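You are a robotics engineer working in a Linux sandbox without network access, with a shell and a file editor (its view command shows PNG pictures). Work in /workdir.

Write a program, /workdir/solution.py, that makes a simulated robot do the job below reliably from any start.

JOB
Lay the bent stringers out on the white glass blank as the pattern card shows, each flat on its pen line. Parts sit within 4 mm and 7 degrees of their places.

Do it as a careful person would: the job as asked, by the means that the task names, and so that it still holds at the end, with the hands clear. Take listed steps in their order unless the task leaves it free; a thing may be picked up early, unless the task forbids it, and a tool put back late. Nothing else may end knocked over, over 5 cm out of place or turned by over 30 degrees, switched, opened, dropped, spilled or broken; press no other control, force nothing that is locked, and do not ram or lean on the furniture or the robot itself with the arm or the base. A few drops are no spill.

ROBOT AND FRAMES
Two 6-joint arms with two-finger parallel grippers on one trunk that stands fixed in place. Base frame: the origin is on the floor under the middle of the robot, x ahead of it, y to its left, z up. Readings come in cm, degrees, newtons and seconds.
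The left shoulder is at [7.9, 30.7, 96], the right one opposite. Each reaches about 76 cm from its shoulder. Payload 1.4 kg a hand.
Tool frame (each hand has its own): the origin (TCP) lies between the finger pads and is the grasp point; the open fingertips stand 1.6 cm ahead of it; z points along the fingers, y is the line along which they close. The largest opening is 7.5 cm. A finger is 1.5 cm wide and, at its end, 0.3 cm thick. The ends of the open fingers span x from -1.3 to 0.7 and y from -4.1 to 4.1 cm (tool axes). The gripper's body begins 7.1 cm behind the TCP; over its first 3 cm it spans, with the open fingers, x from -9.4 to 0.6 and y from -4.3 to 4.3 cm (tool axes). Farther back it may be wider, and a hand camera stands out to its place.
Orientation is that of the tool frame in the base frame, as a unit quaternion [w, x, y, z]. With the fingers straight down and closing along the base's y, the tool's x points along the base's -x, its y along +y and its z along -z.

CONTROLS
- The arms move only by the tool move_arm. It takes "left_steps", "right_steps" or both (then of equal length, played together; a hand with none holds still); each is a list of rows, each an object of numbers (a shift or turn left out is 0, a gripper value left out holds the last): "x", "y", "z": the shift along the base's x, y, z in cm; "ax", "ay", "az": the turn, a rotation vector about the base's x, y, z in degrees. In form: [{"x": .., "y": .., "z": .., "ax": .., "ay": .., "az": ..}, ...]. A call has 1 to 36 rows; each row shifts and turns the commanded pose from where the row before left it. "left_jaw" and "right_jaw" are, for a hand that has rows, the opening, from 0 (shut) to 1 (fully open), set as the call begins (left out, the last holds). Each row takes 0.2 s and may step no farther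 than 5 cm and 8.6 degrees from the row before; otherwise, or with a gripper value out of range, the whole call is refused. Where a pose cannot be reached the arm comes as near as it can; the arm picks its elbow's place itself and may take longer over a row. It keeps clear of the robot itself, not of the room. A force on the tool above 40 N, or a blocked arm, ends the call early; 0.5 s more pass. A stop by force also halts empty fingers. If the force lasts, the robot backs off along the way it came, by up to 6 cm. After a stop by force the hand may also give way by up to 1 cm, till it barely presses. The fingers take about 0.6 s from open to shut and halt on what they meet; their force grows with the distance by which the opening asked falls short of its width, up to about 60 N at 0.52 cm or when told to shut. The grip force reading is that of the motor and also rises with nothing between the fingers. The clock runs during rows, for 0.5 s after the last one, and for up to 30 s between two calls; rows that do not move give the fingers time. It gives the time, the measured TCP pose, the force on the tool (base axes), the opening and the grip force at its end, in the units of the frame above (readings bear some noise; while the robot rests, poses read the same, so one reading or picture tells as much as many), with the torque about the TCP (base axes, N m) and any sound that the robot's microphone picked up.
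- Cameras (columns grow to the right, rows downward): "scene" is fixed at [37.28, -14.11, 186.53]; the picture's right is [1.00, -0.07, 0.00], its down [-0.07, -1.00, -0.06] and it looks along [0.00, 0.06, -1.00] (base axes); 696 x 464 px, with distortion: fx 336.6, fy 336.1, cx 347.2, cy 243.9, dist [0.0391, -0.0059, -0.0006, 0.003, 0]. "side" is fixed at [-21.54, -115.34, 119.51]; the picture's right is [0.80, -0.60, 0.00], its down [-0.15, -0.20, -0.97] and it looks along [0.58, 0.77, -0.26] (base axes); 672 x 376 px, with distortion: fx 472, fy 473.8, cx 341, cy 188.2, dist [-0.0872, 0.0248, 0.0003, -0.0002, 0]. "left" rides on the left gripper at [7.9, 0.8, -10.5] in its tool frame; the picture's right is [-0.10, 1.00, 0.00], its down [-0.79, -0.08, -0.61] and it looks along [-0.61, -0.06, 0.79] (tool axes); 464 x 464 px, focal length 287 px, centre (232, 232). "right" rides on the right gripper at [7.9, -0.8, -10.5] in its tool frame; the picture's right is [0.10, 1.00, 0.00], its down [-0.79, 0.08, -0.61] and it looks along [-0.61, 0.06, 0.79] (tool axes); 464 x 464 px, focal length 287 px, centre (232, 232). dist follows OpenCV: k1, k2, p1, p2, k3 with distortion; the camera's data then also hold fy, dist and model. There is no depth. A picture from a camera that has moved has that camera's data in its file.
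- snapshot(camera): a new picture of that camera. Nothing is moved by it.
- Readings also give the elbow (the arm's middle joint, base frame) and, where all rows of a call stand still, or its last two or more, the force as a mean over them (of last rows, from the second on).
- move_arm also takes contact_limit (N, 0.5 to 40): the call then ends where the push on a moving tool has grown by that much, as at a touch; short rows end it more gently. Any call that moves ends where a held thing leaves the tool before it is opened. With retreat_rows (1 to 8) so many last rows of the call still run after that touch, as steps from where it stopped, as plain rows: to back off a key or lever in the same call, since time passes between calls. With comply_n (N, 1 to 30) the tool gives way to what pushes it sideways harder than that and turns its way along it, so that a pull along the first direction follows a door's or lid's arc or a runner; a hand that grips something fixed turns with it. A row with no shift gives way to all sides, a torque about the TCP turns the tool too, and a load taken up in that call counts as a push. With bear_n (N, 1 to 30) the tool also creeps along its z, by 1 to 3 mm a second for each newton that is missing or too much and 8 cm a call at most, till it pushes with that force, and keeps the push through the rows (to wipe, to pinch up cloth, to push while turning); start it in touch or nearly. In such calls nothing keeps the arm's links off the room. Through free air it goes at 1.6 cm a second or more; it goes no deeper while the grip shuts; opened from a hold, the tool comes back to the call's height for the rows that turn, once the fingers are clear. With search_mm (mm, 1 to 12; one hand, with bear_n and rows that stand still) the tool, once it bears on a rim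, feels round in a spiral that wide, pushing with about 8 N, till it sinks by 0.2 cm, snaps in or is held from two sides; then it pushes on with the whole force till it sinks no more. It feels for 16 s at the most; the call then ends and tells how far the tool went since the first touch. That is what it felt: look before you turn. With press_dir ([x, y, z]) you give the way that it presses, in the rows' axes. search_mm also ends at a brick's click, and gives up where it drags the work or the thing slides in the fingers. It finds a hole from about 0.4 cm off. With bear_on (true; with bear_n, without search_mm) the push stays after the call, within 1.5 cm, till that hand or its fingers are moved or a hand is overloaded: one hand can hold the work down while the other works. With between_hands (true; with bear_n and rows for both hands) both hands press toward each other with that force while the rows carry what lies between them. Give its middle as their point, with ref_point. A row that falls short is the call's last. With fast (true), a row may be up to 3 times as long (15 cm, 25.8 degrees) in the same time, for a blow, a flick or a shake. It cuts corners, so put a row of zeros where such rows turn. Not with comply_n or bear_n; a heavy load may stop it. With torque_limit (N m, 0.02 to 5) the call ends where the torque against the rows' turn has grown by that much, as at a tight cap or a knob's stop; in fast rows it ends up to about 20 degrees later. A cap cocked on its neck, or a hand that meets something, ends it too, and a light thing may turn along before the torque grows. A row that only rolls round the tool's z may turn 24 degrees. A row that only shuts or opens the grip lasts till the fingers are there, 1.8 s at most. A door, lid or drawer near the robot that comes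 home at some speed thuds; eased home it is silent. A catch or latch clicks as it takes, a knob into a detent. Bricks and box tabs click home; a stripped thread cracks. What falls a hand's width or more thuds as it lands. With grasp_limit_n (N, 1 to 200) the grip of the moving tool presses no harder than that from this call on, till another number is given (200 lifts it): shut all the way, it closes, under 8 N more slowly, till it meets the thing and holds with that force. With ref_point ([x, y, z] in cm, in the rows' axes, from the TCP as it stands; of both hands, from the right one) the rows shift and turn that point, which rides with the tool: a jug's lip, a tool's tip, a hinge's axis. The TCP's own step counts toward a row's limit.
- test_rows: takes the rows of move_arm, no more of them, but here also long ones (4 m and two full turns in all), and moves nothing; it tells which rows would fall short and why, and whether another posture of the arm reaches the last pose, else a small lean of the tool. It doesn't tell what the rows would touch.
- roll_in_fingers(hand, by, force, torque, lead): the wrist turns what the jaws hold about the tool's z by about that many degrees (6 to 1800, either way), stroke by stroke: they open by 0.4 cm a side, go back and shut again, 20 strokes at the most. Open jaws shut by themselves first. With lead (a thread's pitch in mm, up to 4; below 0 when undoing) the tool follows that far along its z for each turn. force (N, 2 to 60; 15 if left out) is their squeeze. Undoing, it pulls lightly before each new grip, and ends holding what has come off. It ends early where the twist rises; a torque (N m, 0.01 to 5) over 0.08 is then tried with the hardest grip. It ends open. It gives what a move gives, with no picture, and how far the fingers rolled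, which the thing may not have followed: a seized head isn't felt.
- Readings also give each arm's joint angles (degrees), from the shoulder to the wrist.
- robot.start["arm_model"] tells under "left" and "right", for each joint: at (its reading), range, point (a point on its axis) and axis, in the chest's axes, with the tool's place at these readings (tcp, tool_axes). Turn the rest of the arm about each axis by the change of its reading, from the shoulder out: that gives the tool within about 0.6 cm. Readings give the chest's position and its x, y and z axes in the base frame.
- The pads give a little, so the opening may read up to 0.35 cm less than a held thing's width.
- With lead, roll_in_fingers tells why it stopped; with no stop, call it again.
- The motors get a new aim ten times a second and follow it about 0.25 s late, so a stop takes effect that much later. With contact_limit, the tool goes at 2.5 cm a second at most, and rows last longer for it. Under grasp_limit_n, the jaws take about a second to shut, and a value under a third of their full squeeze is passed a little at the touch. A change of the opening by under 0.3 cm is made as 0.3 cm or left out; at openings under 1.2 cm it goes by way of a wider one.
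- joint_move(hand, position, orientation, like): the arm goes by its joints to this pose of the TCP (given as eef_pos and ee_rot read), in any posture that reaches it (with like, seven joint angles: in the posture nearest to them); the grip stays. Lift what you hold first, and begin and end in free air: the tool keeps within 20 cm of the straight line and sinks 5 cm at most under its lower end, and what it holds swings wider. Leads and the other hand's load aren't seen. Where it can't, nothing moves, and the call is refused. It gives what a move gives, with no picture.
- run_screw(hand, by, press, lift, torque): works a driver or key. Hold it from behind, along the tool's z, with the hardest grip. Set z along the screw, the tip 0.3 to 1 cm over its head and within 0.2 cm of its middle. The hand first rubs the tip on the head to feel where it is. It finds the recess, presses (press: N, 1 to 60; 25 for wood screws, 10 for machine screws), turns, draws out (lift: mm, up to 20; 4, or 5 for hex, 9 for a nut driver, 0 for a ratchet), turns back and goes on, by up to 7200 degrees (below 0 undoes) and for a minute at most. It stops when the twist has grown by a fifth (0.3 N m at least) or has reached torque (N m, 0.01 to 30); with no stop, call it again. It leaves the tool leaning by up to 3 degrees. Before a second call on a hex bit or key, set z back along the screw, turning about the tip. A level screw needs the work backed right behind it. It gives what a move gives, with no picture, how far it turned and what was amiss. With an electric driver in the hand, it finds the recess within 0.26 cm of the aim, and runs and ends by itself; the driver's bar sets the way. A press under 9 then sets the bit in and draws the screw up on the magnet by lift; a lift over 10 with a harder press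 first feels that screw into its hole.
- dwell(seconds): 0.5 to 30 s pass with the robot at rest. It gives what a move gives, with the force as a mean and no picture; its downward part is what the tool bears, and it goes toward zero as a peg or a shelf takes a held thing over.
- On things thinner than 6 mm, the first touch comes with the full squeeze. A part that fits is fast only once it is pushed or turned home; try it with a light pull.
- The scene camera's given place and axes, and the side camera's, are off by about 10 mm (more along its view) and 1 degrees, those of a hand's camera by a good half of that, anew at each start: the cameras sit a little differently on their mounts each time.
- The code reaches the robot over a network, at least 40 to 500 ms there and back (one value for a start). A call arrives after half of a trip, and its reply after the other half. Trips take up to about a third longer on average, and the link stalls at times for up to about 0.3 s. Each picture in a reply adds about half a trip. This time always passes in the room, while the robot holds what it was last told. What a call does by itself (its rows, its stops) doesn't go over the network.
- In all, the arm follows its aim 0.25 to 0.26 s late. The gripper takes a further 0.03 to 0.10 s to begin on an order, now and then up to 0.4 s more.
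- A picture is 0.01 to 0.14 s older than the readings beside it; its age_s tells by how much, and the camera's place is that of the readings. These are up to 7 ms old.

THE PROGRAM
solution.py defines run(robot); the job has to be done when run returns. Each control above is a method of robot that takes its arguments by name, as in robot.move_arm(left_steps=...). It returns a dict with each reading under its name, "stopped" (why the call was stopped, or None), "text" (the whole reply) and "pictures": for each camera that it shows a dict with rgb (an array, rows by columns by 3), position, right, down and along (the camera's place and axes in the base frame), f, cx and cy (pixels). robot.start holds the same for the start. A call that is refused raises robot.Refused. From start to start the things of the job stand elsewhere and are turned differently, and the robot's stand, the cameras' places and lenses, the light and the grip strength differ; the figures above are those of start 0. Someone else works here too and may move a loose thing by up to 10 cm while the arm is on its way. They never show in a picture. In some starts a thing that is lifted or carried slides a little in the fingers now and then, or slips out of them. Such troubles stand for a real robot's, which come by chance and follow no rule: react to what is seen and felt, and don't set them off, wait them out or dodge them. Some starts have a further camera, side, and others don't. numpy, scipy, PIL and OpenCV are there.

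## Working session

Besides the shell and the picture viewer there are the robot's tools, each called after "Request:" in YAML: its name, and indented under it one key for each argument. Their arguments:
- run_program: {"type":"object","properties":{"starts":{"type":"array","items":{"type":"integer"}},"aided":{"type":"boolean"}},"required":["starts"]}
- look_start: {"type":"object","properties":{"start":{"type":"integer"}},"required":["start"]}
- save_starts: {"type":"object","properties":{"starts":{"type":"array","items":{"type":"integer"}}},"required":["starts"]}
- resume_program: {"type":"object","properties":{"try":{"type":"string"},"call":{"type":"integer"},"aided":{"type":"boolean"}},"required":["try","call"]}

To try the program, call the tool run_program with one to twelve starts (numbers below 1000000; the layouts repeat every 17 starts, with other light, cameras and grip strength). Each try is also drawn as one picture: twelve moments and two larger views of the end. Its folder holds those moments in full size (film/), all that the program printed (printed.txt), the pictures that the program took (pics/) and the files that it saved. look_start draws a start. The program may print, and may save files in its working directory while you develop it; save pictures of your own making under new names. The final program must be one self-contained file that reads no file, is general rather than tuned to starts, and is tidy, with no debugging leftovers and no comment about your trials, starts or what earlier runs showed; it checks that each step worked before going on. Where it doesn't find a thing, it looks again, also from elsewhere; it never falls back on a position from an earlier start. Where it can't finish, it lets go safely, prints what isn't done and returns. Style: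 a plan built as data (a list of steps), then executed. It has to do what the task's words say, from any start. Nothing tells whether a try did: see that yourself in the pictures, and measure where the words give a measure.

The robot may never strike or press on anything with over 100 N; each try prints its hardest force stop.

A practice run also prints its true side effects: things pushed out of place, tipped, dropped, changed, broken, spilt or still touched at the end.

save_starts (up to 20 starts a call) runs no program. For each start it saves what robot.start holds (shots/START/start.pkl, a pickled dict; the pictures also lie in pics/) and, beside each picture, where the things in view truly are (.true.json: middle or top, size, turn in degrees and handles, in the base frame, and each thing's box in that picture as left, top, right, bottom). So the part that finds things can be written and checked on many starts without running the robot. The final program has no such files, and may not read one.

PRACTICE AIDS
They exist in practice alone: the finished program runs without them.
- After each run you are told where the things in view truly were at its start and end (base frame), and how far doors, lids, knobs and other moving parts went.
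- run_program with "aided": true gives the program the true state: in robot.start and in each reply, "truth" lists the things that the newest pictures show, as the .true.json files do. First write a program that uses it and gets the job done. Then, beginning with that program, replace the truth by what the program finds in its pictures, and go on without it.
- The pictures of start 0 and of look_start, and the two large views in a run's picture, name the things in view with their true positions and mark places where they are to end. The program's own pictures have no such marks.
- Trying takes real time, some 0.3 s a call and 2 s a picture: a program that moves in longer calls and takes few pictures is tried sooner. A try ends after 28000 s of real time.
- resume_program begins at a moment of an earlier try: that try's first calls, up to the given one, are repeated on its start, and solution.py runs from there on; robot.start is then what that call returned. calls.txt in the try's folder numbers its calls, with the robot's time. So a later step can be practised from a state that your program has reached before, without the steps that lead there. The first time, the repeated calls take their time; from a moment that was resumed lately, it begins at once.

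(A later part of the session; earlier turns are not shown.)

```bash
cd /workdir/dev && cat p5_arm.py p6_grasp.py
```

```text
# -------------------------------------------------------------------- arms

TOUCH = 9.0
CAMERA_PLACE = np.array([7.9, 0.0, -10.45])


def box_distance(P, low, high):
    return np.linalg.norm(np.maximum(np.maximum(low - P, P - high), 0), axis=-1)


def room(hand, tools, opening, card, load=np.zeros((0, 3))):
    """For each tool pose, the least distance of the wrist, hand and load from the card, the robot and the table."""
    w = opening / 2
    balls = np.array([[-1.8, w + 1.5, -5.2, 3.0], [-1.8, -w - 1.5, -5.2, 3.0], [-1.8, 2.3, -8.3, 3.0], [-1.8, -2.3, -8.3, 3.0],
                      [-7.0, 2.3, -8.3, 3.0], [-7.0, -2.3, -8.3, 3.0], [8.4, 0.8 * SIDE[hand], -11.3, 2.3],
                      [3.0, 0.0, -12.5, 1.5], [-CRANK, 0.0, -12.5, 3.2], [-CRANK, 0.0, -17.0, 3.5],
                      [-0.8, w + 0.3, -1.8, 1.7], [-0.8, -w - 0.3, -1.8, 1.7], [5.3, 0, -6.5, 0], [2.7, 0, -2.5, 0],
                      *flat(load)])
    a = ik(hand, tools)[0]
    forearm = Rotation.from_euler("ZY", np.c_[a[:, 0], a[:, 1:4].sum(1)]).as_matrix()
    wrist = apply(tools, [(-CRANK, 0, -HAND)]) + np.stack([7.0 * forearm[..., 0], WRIST * forearm[..., 2]], 1)
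    centres, radii = np.concatenate([wrist, apply(tools, balls[:, :3])], 1), np.r_[3.9, 4.0, balls[:, 3]]
    on_card = apply(inv(card @ pose(ry(CARD_LEAN))), centres)
    gaps = np.min([box_distance(on_card, (0, -CARD_HALF, -5), (30, CARD_HALF, CARD_HEIGHT)),
                   box_distance(centres, *BEAM), box_distance(abs(centres), *SHOULDER) - SHOULDER_RADIUS,
                   card[0, 3] + 14.0 - centres[..., 0]], 0)
    return np.minimum((gaps - radii).min(1), (centres[:, :12, 2] - radii[:12]).min(1) - TABLE - 1.0)


def fingertips(opening):
    return np.array([(x, y * (opening / 2 + 0.27), TIP) for x in (-0.55, 0.55) for y in (-1, 1)])


def row(a, b):
    """The move_arm row that leads from pose a to pose b."""
    values = np.r_[b[:3, 3] - a[:3, 3], np.degrees(rotvec(b[:3, :3] @ a[:3, :3].T))]
    return dict(zip(("x", "y", "z", "ax", "ay", "az"), map(float, values)))


def rows_between(a, b, step, turn):
    far, angle = gap(a, b)
    return int(max(far / step, angle / turn)) + 1


def joint_path(hand, a, b):
    """Joint angles on the way from a to b, without a, a row apart."""
    probe = [fk(hand, a + (b - a) * t) for t in np.linspace(0, 1, 9)]
    rows = np.max([np.divide(gap(p, q), (3.3, 7.5)) for p, q in zip(probe, probe[1:])])
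    return [a + (b - a) * t for t in np.linspace(0, 1, int(rows * 8) + 2)[1:]]


class Trouble(Exception):
    """A step did not work."""


class FellShort(Trouble):
    """An arm could not follow its rows."""


def play(paths, opening=None, **options):
    """Commands each arm's poses together, a row each."""
    robot = next(iter(paths)).robot
    if opening is not None:
        options.update({arm.hand + "_jaw": opening / JAW for arm in paths})
    for first in range(0, max(map(len, paths.values())), 36):
        ways = {arm: [arm.command] + path[first:first + 36] for arm, path in paths.items()}
        reply = robot.move_arm(**{arm.hand + "_steps": [row(a, b) for a, b in zip(way, way[1:])]
                                  for arm, way in ways.items()}, **options)
        short = "out of reach" in reply["text"]
        for arm, way in ways.items():
            arm.read(reply)
            arm.command = arm.reading if reply["stopped"] or short else way[-1]
        if reply["stopped"]:
            raise Trouble(f"the arm stopped: {reply['stopped']}")
        if short:
            raise FellShort("the arm fell short of its pose")


def slide(goals, step, still=1, **options):
    """Takes each arm straight to its commanded pose."""
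    count = max(rows_between(arm.command, goal, step, 5.0) for arm, goal in goals.items())
    play({arm: [between(arm.command, goal, min(k / count, 1)) for k in range(1, count + still + 1)]
          for arm, goal in goals.items()}, **options)


class Arm:
    """One arm. It is aimed with true tool poses, which the world's model turns into what the joints must read."""

    CLEAR = TABLE + 4.4

    def __init__(self, robot, world, hand):
        self.robot, self.world, self.hand = robot, world, hand
        self.read(robot.start)
        self.command = self.reading
        self.error, self.load = np.eye(4), np.zeros((0, 3))
        self.rest = pose(rz(0.8 * SIDE[hand]) @ DOWN, (21.0, 46.0 * SIDE[hand], 96.0))

    def read(self, reply):
        self.reading = read_pose(reply, self.hand)
        self.joints = ik(self.hand, self.reading)[0]
        self.opening = reply[self.hand + "_width"]
        self.force = np.array(reply[self.hand + "_contact_force"])

    def tool(self):
        return self.error @ self.world.tool(self.hand, self.joints)

    def aim(self, T):
        return self.world.reading_for(self.hand, inv(self.error) @ T)

    def jaws(self, opening, squeeze=200.0):
        play({self: [self.command] * 2}, opening, grasp_limit_n=squeeze)

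    def slide(self, T, step=1.5, **options):
        """Goes straight to a true pose."""
        slide({self: self.aim(T)}, step, **options)

    def nudge(self, T, step=1.0, **options):
        """Changes the command by what the tool lacks of a true pose, so that the joints' friction is made up for."""
        goal = self.aim(T)
        turn = goal[:3, :3] @ self.reading[:3, :3].T
        slide({self: pose(turn @ self.command[:3, :3], self.command[:3, 3] + goal[:3, 3] - self.reading[:3, 3])}, step, **options)

    def settle(self, T, tolerance, tries=4):
        """Nudges the tool until it is at a true pose."""
        for _ in range(tries):
            far, angle = gap(self.tool(), T)
            if far < tolerance and angle < 12 * tolerance:
                break
            self.nudge(T)

    def touch_down(self, T):
        """Lowers the fingertips to a true pose, and on or back till they bear lightly on the ground."""
        give = np.clip(math.dist(abs(T[:2, 3]), SHOULDER[0, :2]) ** 2 / 50000, 0.015, 0.05)
        self.nudge(raised(T, -TOUCH * give), 0.6)
        for _ in range(4):
            if abs(self.force[2] - TOUCH) < 4.5 or self.tool()[2, 3] < T[2, 3] - 0.4:
                break
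            slide({self: raised(self.command, (self.force[2] - TOUCH) * give)}, 1.0)

    def cleared(self, T, opening=JAW):
        """The pose, raised if need be so that the fingers and their load pass over all that lies on the table."""
        return raised(T, max(0, self.CLEAR - apply(T, np.vstack([fingertips(opening), self.load]))[:, 2].min()))

    def room(self, tools, opening=JAW):
        return room(self.hand, np.array(tools), opening, self.world.card(), self.load)

    def route(self, goal, opening, skip):
        """Poses on a way that keeps the hand clear of the room, by way of a high pose if need be or if told to skip."""
        a, b = np.clip(ik(self.hand, self.command)[0], *(LIMITS[self.hand] + (0.06, -0.06)).T), ik(self.hand, goal)[0]
        wanted = min(2.5, self.room([self.command, goal], opening).min() - 0.3)
        drawn_in = np.radians([-5, 5, -5, 0])
        ways = [[a, b]] + [[a, np.r_[(a[0] + b[0]) / 2, np.radians(high), 0, (a[5] + b[5]) / 2], b]
                           for high in ((25, 5, -35), (10, 0, -25), (0, 0, -10), (-10, 5, -2))]
        best = None
        for way in ways[skip:] + [[a, np.r_[a[0], drawn_in, a[5]], np.r_[b[0], drawn_in, b[5]], b]]:
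            path = [self.cleared(fk(self.hand, q), opening) for p, r in zip(way, way[1:]) for q in joint_path(self.hand, p, r)]
            lack = wanted - self.room(path, opening).min()
            if best is None or lack < best[0]:
                best = lack, path
            if lack <= 0:
                break
        path = [self.command] + best[1] + [goal]
        return [between(p, q, (k + 1) / n) for p, q in zip(path, path[1:])
                for n in [rows_between(p, q, 4.6, 8.4)] for k in range(n)]

    def travel(self, T, opening=None, onward=None):
        """Goes through free air to a true pose, and from there straight onward to another."""
        if gap(self.cleared(self.tool(), self.opening), self.tool())[0] > 0.6:
            self.slide(self.cleared(self.tool(), self.opening), still=0)
        self.error = np.eye(4)
        ending = [between(self.aim(T), self.aim(T if onward is None else onward), t)
                  for t in ((1, 1) if onward is None else (0, 0.4, 0.8, 1, 1))]
        for skip in (0, 1, 2):
            try:
                play({self: self.route(self.aim(T), opening or self.opening, skip) + ending}, opening)
            except FellShort:
                note("short", self.hand, self.reading[:3, 3], T[:3, 3])
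                continue
            if gap(self.reading, ending[-1])[0] < 3:
                return
            self.command = self.reading
        raise FellShort(f"the {self.hand} arm cannot get to its pose")

    def look_pose(self, target, distance, azimuth):
        """A free pose that shows the target, as near as may be to the given distance and direction."""
        R = rz(azimuth) @ LOOK_TURNS
        T = poses_of(R, target - (R @ (CAMERA_PLACE + distance * LOOK_SCALES * unit([-0.42, 0, 0.91]))[..., None])[..., 0])
        sight = np.linspace(target, apply(T, [CAMERA_PLACE])[:, 0], 12)
        free = (self.room(T) > 2.5) & (box_distance(sight, *BEAM).min(0) > 1.5)
        return next(iter(T[free & (ik(self.hand, T)[1] > 0.12) & (T[:, 2, 3] > 81)]), None)

    def picture(self):
        picture = self.robot.snapshot(camera=self.hand)["pictures"][self.hand]
        return hand_view(picture, self.hand, self.opening, self.world.nominal[self.hand])


LOOK_CHOICES = sorted(itertools.product(np.radians(np.arange(-180, 180, 15)), np.radians([0, 10, -10, 20, -20, -30]),
                                        np.radians([0, 12, -12, 24, -24]), (1, 0.85, 1.15)),
                      key=lambda c: abs(c[0]) + 2 * abs(c[1]) + 2.5 * abs(c[2]) + 2 * abs(c[3] - 1))
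LOOK_TURNS = np.array([rz(yaw) @ ry(pitch) @ rx(roll) @ DOWN for yaw, pitch, roll, _ in LOOK_CHOICES])
LOOK_SCALES = np.array(LOOK_CHOICES)[:, 3:]


# ------------------------------------------------------ planning the grasps

OPENINGS, LET_GO = (1.7, 1.2), 1.3
DEEPEST, DROP, HOVER = 0.42, 0.12, 4.5
Move = namedtuple("Move", "cost part goal hand tool opening pressed grip")


def finger_profile(z):
    """The finger's back edge, front edge and thickness at a tool z."""
    return [np.interp(-z, -FINGER[:, 0], FINGER[:, k]) for k in (1, 2, 3)]


def underside(opening, margin):
    """Points on the lower surface of the space that the fingers sweep as they shut, grown by a margin."""
    points = []
    for z in (TIP, 1.3, 0.9, 0.4, -0.4):
        back, front, thick = finger_profile(z)
        half = opening / 2 + thick + margin
        points += [(x, y, z) for x in np.linspace(back - margin, front + margin, 6 if z == TIP else 2)
                   for y in np.linspace(-half, half, 9)]
    return np.array(points)


def headroom(tools, points, relief):
    """How far each tool pose can sink before one of the points meets the relief."""
    P = apply(tools, points)
    return (P[..., 2] - relief.height(P)).min(-1)


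def clearance(tools, opening, P):
    """For each tool pose, the distance of rods through the points P from the space that the fingers sweep."""
    x, y, z = apply(inv(tools), np.vstack([P, np.zeros(3)])).transpose(2, 0, 1)
    back, front, thick = finger_profile(z)
    return np.max([back - x, x - front, abs(y) - opening / 2 - thick, z - TIP], 0).min(1) - ROD


def points_near(part, others):
    P = np.vstack([other.points() for other in others] + [np.zeros((0, 3))])
    return P[line_distance(P[:, :2], part.line()[:, :2]) < 2.5]


class Grasps:
    """The ways to pinch a part across one of its legs, with what each is likely to cost."""

    def __init__(self, part, others, relief, misses):
        self.part, self.card = part, relief.card
        found = [self.on_leg(leg, opening, points_near(part, others), relief)
                 for leg in range(len(part.shape) - 1) for opening in OPENINGS]
        self.cost, self.tools, self.openings, self.pressed, self.grips = (np.concatenate(a) for a in zip(*found))
        for miss in misses:
            self.cost += 1.5 * (np.linalg.norm(self.tools[:, :3, 3] - miss[:3, 3], axis=1) < 1.2)
        self.reach = {hand: self.reach_cost(hand, self.tools) for hand in SIDE}

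    def on_leg(self, leg, opening, obstacles, relief):
        line = self.part.line()
        a, b = line[leg], line[leg + 1]
        length = np.linalg.norm(b - a)
        t, way, pitch, roll = np.array(list(itertools.product(
            np.linspace(0.7, length - 0.7, round(length / 0.35) - 2), (1, -1),
            np.radians(np.arange(-40, 41, 10)), np.radians([0, 15, -15])))).T
        u, spots = way[:, None] * unit(b - a), a + t[:, None] * unit(b - a)
        y = Rotation.from_rotvec(u * roll[:, None]).apply(units(np.cross((0, 0, -1.0), u)))
        down = np.cross(u, y)
        z = Rotation.from_rotvec(y * pitch[:, None]).apply(down)
        R = np.stack([np.cross(y, z), y, z], 2)
        corner = np.c_[-0.55 * np.sign(pitch), 0 * t, TIP + 0 * t]
        tools = poses_of(R, spots - (R @ corner[..., None])[..., 0])
        sure, likely = (headroom(tools, underside(opening, margin), relief) for margin in (0.25, -0.1))
        ground = relief.height(apply(tools, underside(opening, -0.1)[:54])).reshape(-1, 6, 9).max(1)
        astride = np.ptp(ground, axis=1) > 0.3
        pressed = (likely < DEEPEST + 0.15) & ~astride
        depth = np.where(pressed, likely, np.clip(likely - 0.15, np.minimum(likely, 0.08), DEEPEST))
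        tools = raised(tools, -depth)
        own = np.delete(along_lines([line], 0.2, 0)[0], along_lines([line], 0.2, 0)[2] == leg, 0)
        free = clearance(tools, opening, np.vstack([obstacles, own]))
        middle = apply(inv(tools), line.mean(0, keepdims=True))[:, 0]
        lean = np.arccos(-z[:, 2])
        cost = (2.5 * lean ** 2 + 1.5 * pitch ** 2 + 3 * abs(roll) + 0.12 * np.linalg.norm(middle, axis=1) + 0.2 * (middle[:, 0] < 0)
                + 5 * np.clip(0.8 - free, 0, 1) ** 2 + 3 * np.clip(depth + 0.1 - sure - 0.15 * pressed, 0, 0.6)
                + 10 * np.clip(0.08 - depth, 0, 1) + 0.5 * np.clip(1.2 - np.minimum(t, length - t), 0, 1)
                + 0.5 * (opening < OPENINGS[0]) + 2.5 * (astride & (likely < 0.3)))
        keep = (free > 0.1) & (depth > -0.12) & (lean < 0.8)
        grips = poses_of(np.stack([u, y, down], 2), spots)
        return cost[keep], tools[keep], np.full(keep.sum(), opening), pressed[keep], grips[keep]

    def reach_cost(self, hand, tools):
        above = raised(tools, HOVER)
        margin = np.minimum(ik(hand, tools)[1], ik(hand, above)[1])
        cost, near = np.full(len(tools), np.inf), margin > 0.1
        if near.any():
            free = np.min([room(hand, T[near], OPENINGS[0], self.card) for T in (tools, above)], 0)
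            cost[near] = np.where(free > 0.6, 12 * np.clip(0.35 - margin[near], 0, 1) ** 2 + 0.5 * np.clip(2.5 - free, 0, 2) ** 2, np.inf)
        return cost

    def best(self, goals, others):
        """The cheapest move that lays the part down as one of the goals (parts), or None."""
        moves = []
        for goal, hand in itertools.product(goals, SIDE):
            some = np.flatnonzero(np.isfinite(self.reach[hand]))
            if len(some):
                lays = goal.T @ inv(self.part.T) @ self.tools[some]
                cost = (self.cost[some] + self.reach[hand][some] + self.reach_cost(hand, lays)
                        + 2.5 * np.arccos(np.clip(-lays[:, 2, 2], -1, 1)) ** 2 + 6 * lays[:, 2, 1] ** 2)
                cost[(clearance(lays, LET_GO, points_near(goal, others)) < 0.2) | (lays[:, 2, 2] > -0.65)] = np.inf
                k = some[cost.argmin()]
                moves.append(Move(cost.min(), self.part, goal, hand, self.tools[k], self.openings[k], self.pressed[k], self.grips[k]))
        return cheapest(moves)


def cheapest(moves):
    return min((move for move in moves if move and move.cost < np.inf), key=lambda move: move.cost, default=None)


def ways_to_lie(part, line):
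    """The poses, as parts, in which a part covers a level polyline without being turned over."""
    goals = []
    for order in (line, line[::-1]):
        T = rigid_fit(part.shape, order)
        if abs(apply(T, part.shape) - order).max() < 0.2 and T[2, 2] * part.T[2, 2] > 0:
            goals.append(Part(part.kind, T))
    return goals


def misfit(part, line):
    """How far a part is from lying on a polyline: the shift of its middle (cm) and its turn (degrees)."""
    def apart(goal):
        middles = [(part.shape.min(0) + part.shape.max(0)) / 2, part.samples.mean(0)]
        return np.linalg.norm(apply(part.T, middles) - apply(goal.T, middles), axis=1).max(), gap(part.T, goal.T)[1]

    return min(map(apart, ways_to_lie(part, line)), key=lambda g: g[0] + g[1] / 15, default=(np.inf, np.inf))


def parking_places(part, relief, allowed, count=150):
    """Random level poses, among the allowed ones, in which the part would rest firmly; the nearest first."""
    random, goals = np.random.default_rng(0), []
    upright = pose(rx(0 if part.T[2, 2] > 0 else np.pi))
    for x, y, turn in random.uniform((-13, -46, -np.pi), (12, 46, np.pi), (2500, 3)):
        T = relief.table @ planar(x, y, turn, 0) @ upright
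        P = apply(T, np.vstack([part.shape, part.samples]))
        heights = relief.height(P)
        around = relief.height(P + np.array([[[0.5, 0.5, 0]], [[0.5, -0.5, 0]], [[-0.5, 0.5, 0]], [[-0.5, -0.5, 0]]]))
        if (around.max() < min(heights.max() + 0.12, TABLE + 2.5) and apply(inv(relief.table), P)[:, 0].min() > 2 - TABLE_FRONT
                and overhang(P[heights > heights.max() - 0.12], P.mean(0)) < -0.45 and allowed(P)):
            goals.append(Part(part.kind, raised(T, heights.max() + ROD - T[2, 3])))
            if len(goals) == count:
                break
    return sorted(goals, key=lambda goal: np.linalg.norm(goal.T[:2, 3] - (part.T[:2, 3] + relief.table[:2, 3]) / 2))


# ---------------------------------------------------------- moving the blank

LEAN, LIFT, INSET = math.radians(30), 0.9, 5.0


def squared(B):
    """The blank's pose with those of its axes that lie nearest to the robot's."""
    return B @ pose(rz(wrap(4 * heading(B)) / 4 - heading(B)))


def blank_grid(step):
    return flat(list(itertools.product(np.linspace(-BLANK_HALF, BLANK_HALF, round(2 * BLANK_HALF / step) + 1), repeat=2)))


def beyond_blank(B, P):
    """How far points lie outside the blank's outline; below zero inside."""
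    return abs(apply(inv(B), P)[:, :2]).max(1) - BLANK_HALF


def resting_blank(x, y, turn, relief):
    """The pose in which the blank comes to rest with its middle there, and whether it neither rocks nor slopes much."""
    P = apply(planar(x, y, turn, 0), blank_grid(0.45))
    P[:, 2] = np.where(apply(inv(relief.table), P)[:, 0] > 0.5 - TABLE_FRONT, relief.height(P, relief.fixed), TABLE - 5)
    rows = np.c_[P[:, :2] - (x, y), np.ones(len(P))]
    planes = np.array([linprog((dx, dy, 1), -rows, -P[:, 2], bounds=(None, None)).x for dx in (-1.2, 1.2) for dy in (-1.2, 1.2)])
    a, b, z = planes.mean(0)
    firm = np.ptp(planes[:, :2], axis=0).max() < 0.025 and math.hypot(a, b) < 0.14
    return pose(rot((b, -a, 0)) @ rz(turn), (x, y, z)) @ pose(None, (0, 0, BLANK_THICK)), firm


def outer_tip(hand):
    """The middle of the end of the open finger that faces away from the robot's middle."""
    return np.array([-0.05, SIDE[hand] * JAW / 2, TIP])


def outer_finger(hand):
    """Points on the end and the outside of that finger."""
    return np.array([(x, SIDE[hand] * (JAW / 2 + y), z) for z in (TIP, 1.2, 0.8, 0.4, 0, -0.6)
                     for back, front, thick in [finger_profile(z)]
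                     for x in np.linspace(back, front, 5) for y in (0, thick)])


def blank_hold(B, hand, pitch, out=0.0, turn=(0, 0, 0)):
    """The tool's pose that leans outward and sets its outer fingertip against the foot of the blank's side."""
    s, B = SIDE[hand], squared(B)
    R = rot(turn) @ B[:3, :3] @ rot((-s * LEAN, pitch, 0)) @ DOWN
    return pose(R, apply(B, (0, s * (BLANK_HALF + out), -BLANK_THICK)) - R @ outer_tip(hand))


def hold_pitch(hand, places, card):
    """The least pitch of the tool with which a hand can hold and lift the blank at all these places, or None."""
    for pitch in np.radians([0, -6, 6, -12, 12, -18, -24]):
        tools = np.array([raised(blank_hold(B, hand, pitch, out), up) for B in places for out in (1, -INSET) for up in (0, 4.5)])
        if ik(hand, tools)[1].min() > 0.06 and room(hand, tools, JAW, card).min() > 0.3:
            return pitch
    return None


def low_pose(B, relief):
    """The blank, leaning only sideways, as low as it can be carried there; if it tips, it soon meets the ground."""
    B, quarters = planar(*B[:2, 3], heading(squared(B)), 0), inv(squared(B)) @ B
    x, y = np.arange(-BLANK_HALF, BLANK_HALF, 0.4), np.linspace(-BLANK_HALF, BLANK_HALF, 57)
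    under = [relief.height(apply(B, flat(list(itertools.product(x, y + dy)))), relief.fixed) for dy in np.arange(-2, 2.1)]
    ground = np.maximum(np.reshape(under, (-1, len(y))).max(0), TABLE + MAT_THICK)
    needed = ground + LIFT + 0.8 * (ground > TABLE + 0.5) * (abs(y) > 9)
    slope = min(np.linspace(-0.14, 0.14, 29), key=lambda a: (needed - a * y).max() + 2 * abs(a))
    return raised(B, (needed - slope * y).max() + BLANK_THICK) @ pose(rx(slope)) @ quarters


class Clasp:
    """Both hands, with the blank between their outer fingers."""

    def __init__(self, pitches, relief):
        self.pitches, self.relief, self.inset, self.rise = pitches, relief, 0.0, {}
        self.shift, self.turn = ({arm: np.zeros(3) for arm in pitches} for _ in range(2))

    def set_off(self, B):
        """Works out how far above the blank's foot the fingertips come to stand beside it at B."""
        for arm, pitch in self.pitches.items():
            P = apply(blank_hold(B, arm.hand, pitch, 0.4), outer_finger(arm.hand))
            self.rise[arm] = max(-0.4, (self.relief.height(P, self.relief.fixed) - P[:, 2]).max())

    def hold(self, arm, B, out, up, turn=(0, 0, 0)):
        return raised(blank_hold(B, arm.hand, self.pitches[arm], out, turn), up + self.rise[arm])

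    def go(self, B, out, up=0.0, step=0.5):
        """Commands the fingertips to so far outside and above their places on the blank at B."""
        slide({arm: arm.aim(shifted(self.hold(arm, B, out, up, self.turn[arm]), self.shift[arm]))
               for arm in self.pitches}, step, still=2)
        note("blank", self, B, out, up)

    def lacks(self, B, up):
        """What each fingertip lacks of its place."""
        return np.array([apply(self.hold(arm, B, 0, up), outer_tip(arm.hand)) - apply(arm.tool(), outer_tip(arm.hand))
                         for arm in self.pitches])

    def make_up(self, B, up=0.0, shares=(0.7, 0.7, 0.8)):
        """Adds to the commands what the hands lack, except for the squeeze; tells whether they still hold."""
        lacks, across = self.lacks(B, up), squared(B)[:3, 1]
        inward = lacks @ across
        for arm, lack in zip(self.pitches, lacks - np.outer(inward - inward.mean(), across)):
            self.shift[arm] = np.clip(self.shift[arm] + lack * shares, -2, (2, 2, 4))
            turn = rotvec(self.hold(arm, B, 0, up)[:3, :3] @ arm.tool()[:3, :3].T)
            self.turn[arm] = np.clip(self.turn[arm] + 0.7 * turn, -0.2, 0.2)
        return inward[0] - inward[1] < 1.2 * self.inset

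    def squeeze(self, B):
        """Closes in on the blank step by step, with the fingertips bearing only lightly on the table."""
        self.set_off(B)
        for _ in range(2):
            self.go(B, 0.9, 0.6, 1.0)
            self.make_up(B, 0.6)
        self.go(B, 0.9, -0.1)
        for self.inset in np.arange(0.0, INSET + 0.1):
            self.go(B, -self.inset, -0.1)
            self.make_up(B, shares=(0.6, 0, 0))
            for arm in self.pitches:
                self.shift[arm][2] += max(0, arm.force[2] - 5) / 20
            if np.ptp([arm.force[1] for arm in self.pitches]) > 38:
                break

    def carry(self, B):
        self.go(B, -self.inset)
        if not self.make_up(B):
            raise Trouble("the blank slipped from the hands")

    def release(self, B):
        """Lowers each hand till it bears on something, and takes the fingers off the blank."""
        for up in (0.7, 0.4, 0.1, -0.2):
            self.go(B, -self.inset, up, 0.3)
            for arm in self.pitches:
                self.shift[arm][2] += 0.3 * (arm.force[2] > 4)
        self.set_off(B)
        for arm in self.pitches:
            self.shift[arm][2], self.turn[arm][:] = 0, 0
        self.go(B, 0.9, 0.1)
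```

```bash
cd /workdir/dev && cat lg.sh r.py dbg.py; grep -n -B6 -A6 "stopped" ../runs/025_start50/debug.txt ../runs/024_start42/debug.txt | cut -c1-330 | head -60; cat ../runs/025_start50/printed.txt ../runs/024_start42/printed.txt | head
```

```text
#!/bin/bash
# lg.sh run... : short log
for r in "$@"; do echo "== $r"; f=/workdir/runs/$r/debug.txt; echo "picks $(grep -c PICK $f) looks $(grep -c PARTS $f) hovers $(grep -c hover $f) weak $(grep -c weak $f)"; grep -B2 "##" $f | grep -v "^--\|STEP\|hover\|laid\|\] blank" | sed 's/the force on the tool.*//; s/ t=.*//; s/Trouble: the //; s/fingers do not hold the//; s/ stringer; they are//' | cut -c1-140; grep "CHECK\|END\|find \|short" $f | cut -c1-190; done
from devlib import *
st,R=pickle.load(open('../runs/'+sys.argv[1]+'/replies.pkl','rb')); h=sys.argv[2]
for n in range(int(sys.argv[3]),int(sys.argv[4])+1):
    k,o,r,c=R[n-1]
    if k!='move_arm': print(n,k); continue
    rows=o.get(h+'_steps',[]); d=np.sum([[w[a] for a in ('x','y','z','ax','ay','az')] for w in rows],0) if rows else 0
    cmd=R[n][3][h] if n<len(R) else c[h]
    print(n,len(rows),'d',d,{a:round(b,2) for a,b in o.items() if 'steps' not in a},'\n     pos',np.array(r[h+'_eef_pos']),'cmd',cmd[:3,3],'dq',np.degrees(ik(h,cmd)[0]-ik(h,read_pose(r,h))[0]).round(1),'F',np.array(r[h+'_contact_force']).round(0),'w',r[h+'_width'],'q',np.array(r[h+'_joint angles']).round(0),r['stopped'] or '')


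# ---- development log
import pickle, time
np.set_printoptions(precision=2,suppress=True,linewidth=200)
_LOG=open('debug.txt','w'); _T0=time.time(); _N=[0]; _VIEWS=[]; _FIT=['']; _REP=[]
_NAMES={'long corner stringer':'black','short corner stringer':'red','hook stringer':'orange','square loop stringer':'green','zigzag stringer':'blue'}
def _w(*a): print(f"[{_N[0]}]",*a,file=_LOG,flush=True)
_print=print
def print(*a,**k):
    if 'file' in k: return _print(*a,**k)
    _w('##',*a); _print(*a,**k)
def _slim(v): return dict(rgb=cv2.imencode('.jpg',v.rgb,[1,92])[1],T=v.T,f=v.f,centre=v.centre,hand=v.hand,opening=v.opening,joints=v.joints,n=_N[0],lines=[])
def _c(p): return p.T[:3,3].round(1)
def note(tag,*a):
    if tag=='look': _VIEWS.append(_slim(a[0])); _VIEWS[-1]['tag']='look'; _VIEWS[-1]['fit']={'blank':_FIT[0]}; _VIEWS[-1]['slack']=a[0].slack
    elif tag=='locate':
        f=a[1].fit; _FIT[0]=f"{f['blank'][0]}/{f['blank'][1]}"
        for n in MOVABLE:
            mv=gap(_JOB[0].world.pose(n),_JOB[0].world.pose(n,a[1].x))[0]
            if astray(*f[n],40,.6) or mv>.3: _w(f'   weak {n} {f[n][0]}/{f[n][1]} slack {a[0].slack} mv {mv:.1f}')
    elif tag=='check':
        job=a[0]; _w('CHECK',len(job.laid()),' '.join(f'{t}:{m[0]:.2f}/{m[1]:.0f}' for t,p in job.laid().items() for m in [misfit(p,job.line(t))]))
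    elif tag=='parts':
        job,views=a; _w('PARTS',len(job.parts),len(views),' '.join(f"{p.kind[:3]}{_c(p)}{p.merit:.2f}" for p in job.parts if not hasattr(p,'_m')))
        for p in job.parts: p._m=p.merit
        if len(views)<13:
            for v in views: _VIEWS.append(_slim(v)); _VIEWS[-1]['tag']='scan'; _VIEWS[-1]['lines']=[p.line() for p in job.parts]
    elif tag=='pick':
        job,m,share,g=a; _VIEWS[-1]['tag']='pick'; _VIEWS[-1]['lines']=[m.part.line()]
        _w(f"PICK v{len(_VIEWS)-1} {m.part.kind} {_c(m.part)} ->{m.goal.target} {m.hand} cost {m.cost:.1f} open {m.opening} pr {m.pressed} z {m.tool[:3,2]} share {share:.2f} moved {g[0]:.2f} {g[1]:.1f} t={time.time()-_T0:.0f}")
    elif tag=='shut':
        arm,tool=a; _w(f"  shut w {arm.opening:.2f} off {apply(inv(tool),arm.tool()[:3,3])} F {arm.force.round(0)}")
    elif tag=='hover':
        arm,share,off,g,grip=a; _VIEWS[-1]['tag']='hover'; _VIEWS[-1]['lines']=[p.line() for p in _JOB[0].parts]
        _w(f"  hover v{len(_VIEWS)-1} share {share:.2f} off {off} ang {g[1]:.1f} grip {grip[:3,3]} n {grip[:3,2]} F {arm.force.round(0)} sl {_VIEWS[-1]['slack']} {_VIEWS[-1]['fit']['blank']}")
    elif tag=='laid':
        job,m,share=a; _VIEWS[-1]['tag']='laid'; _VIEWS[-1]['lines']=[p.line() for p in job.parts]
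        _w(f"  laid v{len(_VIEWS)-1} share {share:.2f}",'' if m.goal.target is None else np.round(misfit(m.part,job.line(m.goal.target)),2),len(job.laid()))
    elif tag=='blank':
        k,B,out,up=a; t=''; rb=_JOB[0].robot
        if 'truth' in rb.start and k.inset:
            T=rb.snapshot(camera='scene')['truth']; T=T if isinstance(T,list) else T['things']; x=[t for t in T if 'blank' in t['name']][0]; t=f"TRUE {x['centre']} {x['yaw']} tilt {x['tilt']}"
        _w('blank',B[:3,3].round(1),f"roll {np.degrees(squared(B)[2,1]):.0f} out {out:.1f}",*[f"| {(-d).round(1)} {np.degrees(rotvec(m.tool()[:3,:3]@k.hold(m,B,0,0)[:3,:3].T)).round(0)} F{m.force.round(0)}" for m,d in zip(k.pitches,k.lacks(B,0))],t)
    elif tag=='end':
        job=a[0]; _w('END',len(job.laid()),job.world.pose('blank')[:3,3],f"t={time.time()-_T0:.0f}")
    else: _w(tag,*a)
_JOB=[None]; _init=Job.__init__
def _i(self,robot): _JOB[0]=self; _init(self,robot)
Job.__init__=_i
class _R:
    def __init__(s,r): s._r=r; s.start=r.start; s.Refused=r.Refused
    def __getattr__(s,k):
        f=getattr(s._r,k)
        def g(**o):
            _N[0]+=1; r=f(**o)
            _REP.append((k,o,{q:({c:{x:y for x,y in p.items() if x!='rgb'} for c,p in v.items()} if q=='pictures' else v) for q,v in r.items() if q!='text'},{h:m.command for h,m in _JOB[0].arms.items()}))
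            return r
        return g
_run=run
def run(robot):
    for h in SIDE:
        if h not in robot.start['pictures']: robot.start['pictures'][h]=robot.snapshot(camera=h)['pictures'][h]
    try: _run(_R(robot))
    finally:
        pickle.dump(_VIEWS,open('views.pkl','wb')); pickle.dump((robot.start,_REP),open('replies.pkl','wb'))
        j=_JOB[0]; pickle.dump(dict(parts=[(p.kind,p.T) for p in j.parts],x=j.world.x,blank=j.world.pose('blank')),open('end.pkl','wb'))
../runs/025_start50/debug.txt-12-[93]   shut w 0.19 off [0.01 0.06 0.02] F [ 1. -1.  2.]
../runs/025_start50/debug.txt-13-[97]   hover v5 share 0.94 off [-0.12 -0.36  2.09] ang 2.8 grip [0.05 1.46 0.97] n [-0.17 -0.16 -0.97] F [ 0. -0.  2.] sl 1 [ 39 173]/[ 40 185]
../runs/025_start50/debug.txt-14-[102]   hover v6 share 0.95 off [0.16 0.07 0.01] ang 1.4 grip [0.12 1.46 0.93] n [-0.16 -0.19 -0.97] F [ 0.  0. -3.] sl 1 [ 32 115]/[ 33 119]
../runs/025_start50/debug.txt-15-[106]   hover v7 share 0.95 off [ 0.04 -0.11  0.07] ang 1.1 grip [0.13 1.47 0.94] n [-0.15 -0.17 -0.97] F [-2. -2.  2.] sl 1 [ 33 118]/[ 33 125]
../runs/025_start50/debug.txt-16-[111]   laid v8 share 0.97 [0.11 0.12] 2
../runs/025_start50/debug.txt-17-[113] PICK v9 red [ 37.3 -22.6  74.4] ->3 right cost 0.5 open 1.7 pr True z [ 0.    0.2  -0.98] share 0.97 moved 0.04 0.4 t=228
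../runs/025_start50/debug.txt:18:[118] ## Trouble: the arm stopped: stopped in row 2 (right hand): the force on the tool passed its limit at 40 N (the readings are from after the stop); the commanded pose is now the measured one
../runs/025_start50/debug.txt-19-[128] PARTS 14 4 red[ 37.  -22.6  74.4]1.00
../runs/025_start50/debug.txt-20-[130] PICK v14 red [ 37.  -22.5  74.4] ->5 right cost 0.5 open 1.7 pr True z [-0.01  0.   -1.  ] share 0.97 moved 0.02 0.1 t=248
../runs/025_start50/debug.txt-21-[135]   shut w 0.19 off [0.03 0.04 0.03] F [3. 2. 9.]
../runs/025_start50/debug.txt-22-[139]   hover v15 share 0.95 off [-0.45  0.15  2.02] ang 0.7 grip [0.1  1.48 1.19] n [0.01 0.17 0.99] F [-1. -3.  2.] sl 1 [33 81]/[33 81]
../runs/025_start50/debug.txt-23-[142]   hover v16 share 0.95 off [-0.01 -0.03  0.02] ang 0.9 grip [0.09 1.47 1.18] n [0.02 0.17 0.98] F [-0.  0.  3.] sl 1 [31 64]/[31 66]
../runs/025_start50/debug.txt-24-[147]   laid v17 share 0.97 [0.03 0.57] 3
--
../runs/024_start42/debug.txt-88-[412] blank [32.   2.5 77.4] roll 4 out -5.0 | [-0.4 -0.3 -0. ] [2. 2. 1.] F[-1. 10. -6.] | [-0.5  1.   0.2] [ 2.  1. -1.] F[  2. -14.  -4.] 
../runs/024_start42/debug.txt-89-[413] blank [32.   5.5 77.5] roll 3 out -5.0 | [ 0.3 -0.7  0.1] [1. 0. 0.] F[-2. 10. -6.] | [-0.2  0.3  0.1] [ 0.  0. -1.] F[  2. -15.  -2.] 
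../runs/024_start42/debug.txt-90-[414] blank [32.   8.5 77.7] roll 2 out -5.0 | [ 0.6 -0.8  0.1] [ 1. -1. -0.] F[-2. 11. -5.] | [-0.3  0.2 -0.1] [-1.  1. -1.] F[  1. -17.  -2.] 
../runs/024_start42/debug.txt-91-[415] blank [32.1 11.4 78. ] roll -0 out -5.0 | [ 0.8 -0.7  0.1] [ 2. -1. -0.] F[-5. 13. -4.] | [-0.3  0.3 -0.1] [-1.  0. -1.] F[  1. -18.  -3.] 
../runs/024_start42/debug.txt-92-[416] blank [32.1 14.4 78. ] roll 0 out -5.0 | [ 0.7 -0.7  0.2] [ 2. -1. -1.] F[-9. 12. -3.] | [-0.4  0.3 -0.1] [-1.  1. -1.] F[  0. -19.  -3.] 
../runs/024_start42/debug.txt-93-[417] blank [32.1 14.4 78. ] roll 0 out -5.0 | [ 0.6 -0.6  0.2] [ 2. -1. -1.] F[-5. 13. -4.] | [-0.4  0.4 -0.1] [-1.  1. -1.] F[  1. -20.  -2.] 
../runs/024_start42/debug.txt:94:[418] ## Trouble: the arm stopped: stopped in row 10 (left hand): the force on the tool passed its limit at 44 N (the readings are from after the stop); the commanded pose is now the measured one
../runs/024_start42/debug.txt-95-[433] find blank [32.08 14.44 76.3 ] 0.7483190192862788
../runs/024_start42/debug.txt-96-[433]    weak blank [33 63]/[36 63] slack 1 mv 0.4
../runs/024_start42/debug.txt-97-[433] PARTS 11 6 
../runs/024_start42/debug.txt-98-[450] PARTS 14 8 bla[30.1 -9.4 74.4]1.00 gre[ 35.4 -14.3  74.3]0.87 red[ 38.  -13.9  74.4]0.91
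../runs/024_start42/debug.txt-99-[453] PICK v68 black [30.1 -9.4 74.4] ->6 left cost 0.8 open 1.7 pr True z [ 0.17 -0.   -0.99] share 0.98 moved 0.02 0.1 t=812
../runs/024_start42/debug.txt-100-[458]   shut w 0.20 off [-0.08 -0.08 -0.05] F [ 4. -4.  6.]
--
../runs/024_start42/debug.txt-108-[491]   hover v75 share 0.96 off [-0.19  0.17  2.63] ang 5.3 grip [2.22 1.49 0.31] n [ 0.49 -0.06  0.87] F [1. 2. 2.] sl 1 [11 16]/[12 16]
../runs/024_start42/debug.txt-109-[494]   hover v76 share 0.96 off [ 0.15 -0.03 -0.05] ang 0.7 grip [2.2  1.44 0.31] n [ 0.49 -0.05  0.87] F [ 2.  0. -0.] sl 1 [20 11]/[22 11]
../runs/024_start42/debug.txt-110-[498]   hover v77 share 0.96 off [ 0.09  0.07 -0.07] ang 0.8 grip [2.23 1.44 0.31] n [ 0.49 -0.05  0.87] F [ 3.  6. -1.] sl 1 [19 11]/[21 11]
../runs/024_start42/debug.txt-111-[503]   laid v78 share 0.97 [0.1  0.38] 13
../runs/024_start42/debug.txt-112-[511] PARTS 14 4 gre[ 35.4 -14.2  74.5]1.00
../runs/024_start42/debug.txt-113-[513] PICK v83 green [ 35.5 -14.3  74.4] ->11 right cost 0.2 open 1.7 pr True z [-0.02 -0.   -1.  ] share 0.98 moved 0.04 0.2 t=934
../runs/024_start42/debug.txt:114:[518] ## Trouble: the arm stopped: stopped in row 1 (right hand): the force on the tool passed its limit at 40 N (the readings are from after the stop); the commanded pose is now the measured one
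../runs/024_start42/debug.txt-115-[528] PARTS 14 4 gre[ 35.5 -14.1  74.4]1.00
../runs/024_start42/debug.txt-116-[530] PICK v88 green [ 35.6 -14.2  74.4] ->11 right cost 0.4 open 1.7 pr True z [-0.02 -0.   -1.  ] share 0.98 moved 0.08 0.7 t=950
../runs/024_start42/debug.txt-117-[535]   shut w 0.20 off [ 0.13 -0.09  0.04] F [4. 1. 9.]
../runs/024_start42/debug.txt-118-[539]   hover v89 share 0.96 off [-0.3  -0.15  2.09] ang 1.7 grip [-0.12 -1.4   1.43] n [ 0.01 -0.03 -1.  ] F [-2. -2.  2.] sl 1 [24  5]/[25  5]
../runs/024_start42/debug.txt-119-[544]   hover v90 share 0.96 off [ 0.13 -0.03 -0.09] ang 1.2 grip [-0.11 -1.39  1.47] n [ 0.01 -0.05 -1.  ] F [0. 1. 1.] sl 1 [24  0]/[24  0]
../runs/024_start42/debug.txt-120-[549]   laid v91 share 0.98 [0.08 0.13] 14
Trouble: the arm stopped: stopped in row 2 (right hand): the force on the tool passed its limit at 40 N (the readings are from after the stop); the commanded pose is now the measured one
Trouble: the arm stopped: stopped in row 10 (left hand): the force on the tool passed its limit at 44 N (the readings are from after the stop); the commanded pose is now the measured one
Trouble: the arm stopped: stopped in row 1 (right hand): the force on the tool passed its limit at 40 N (the readings are from after the stop); the commanded pose is now the measured one
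```

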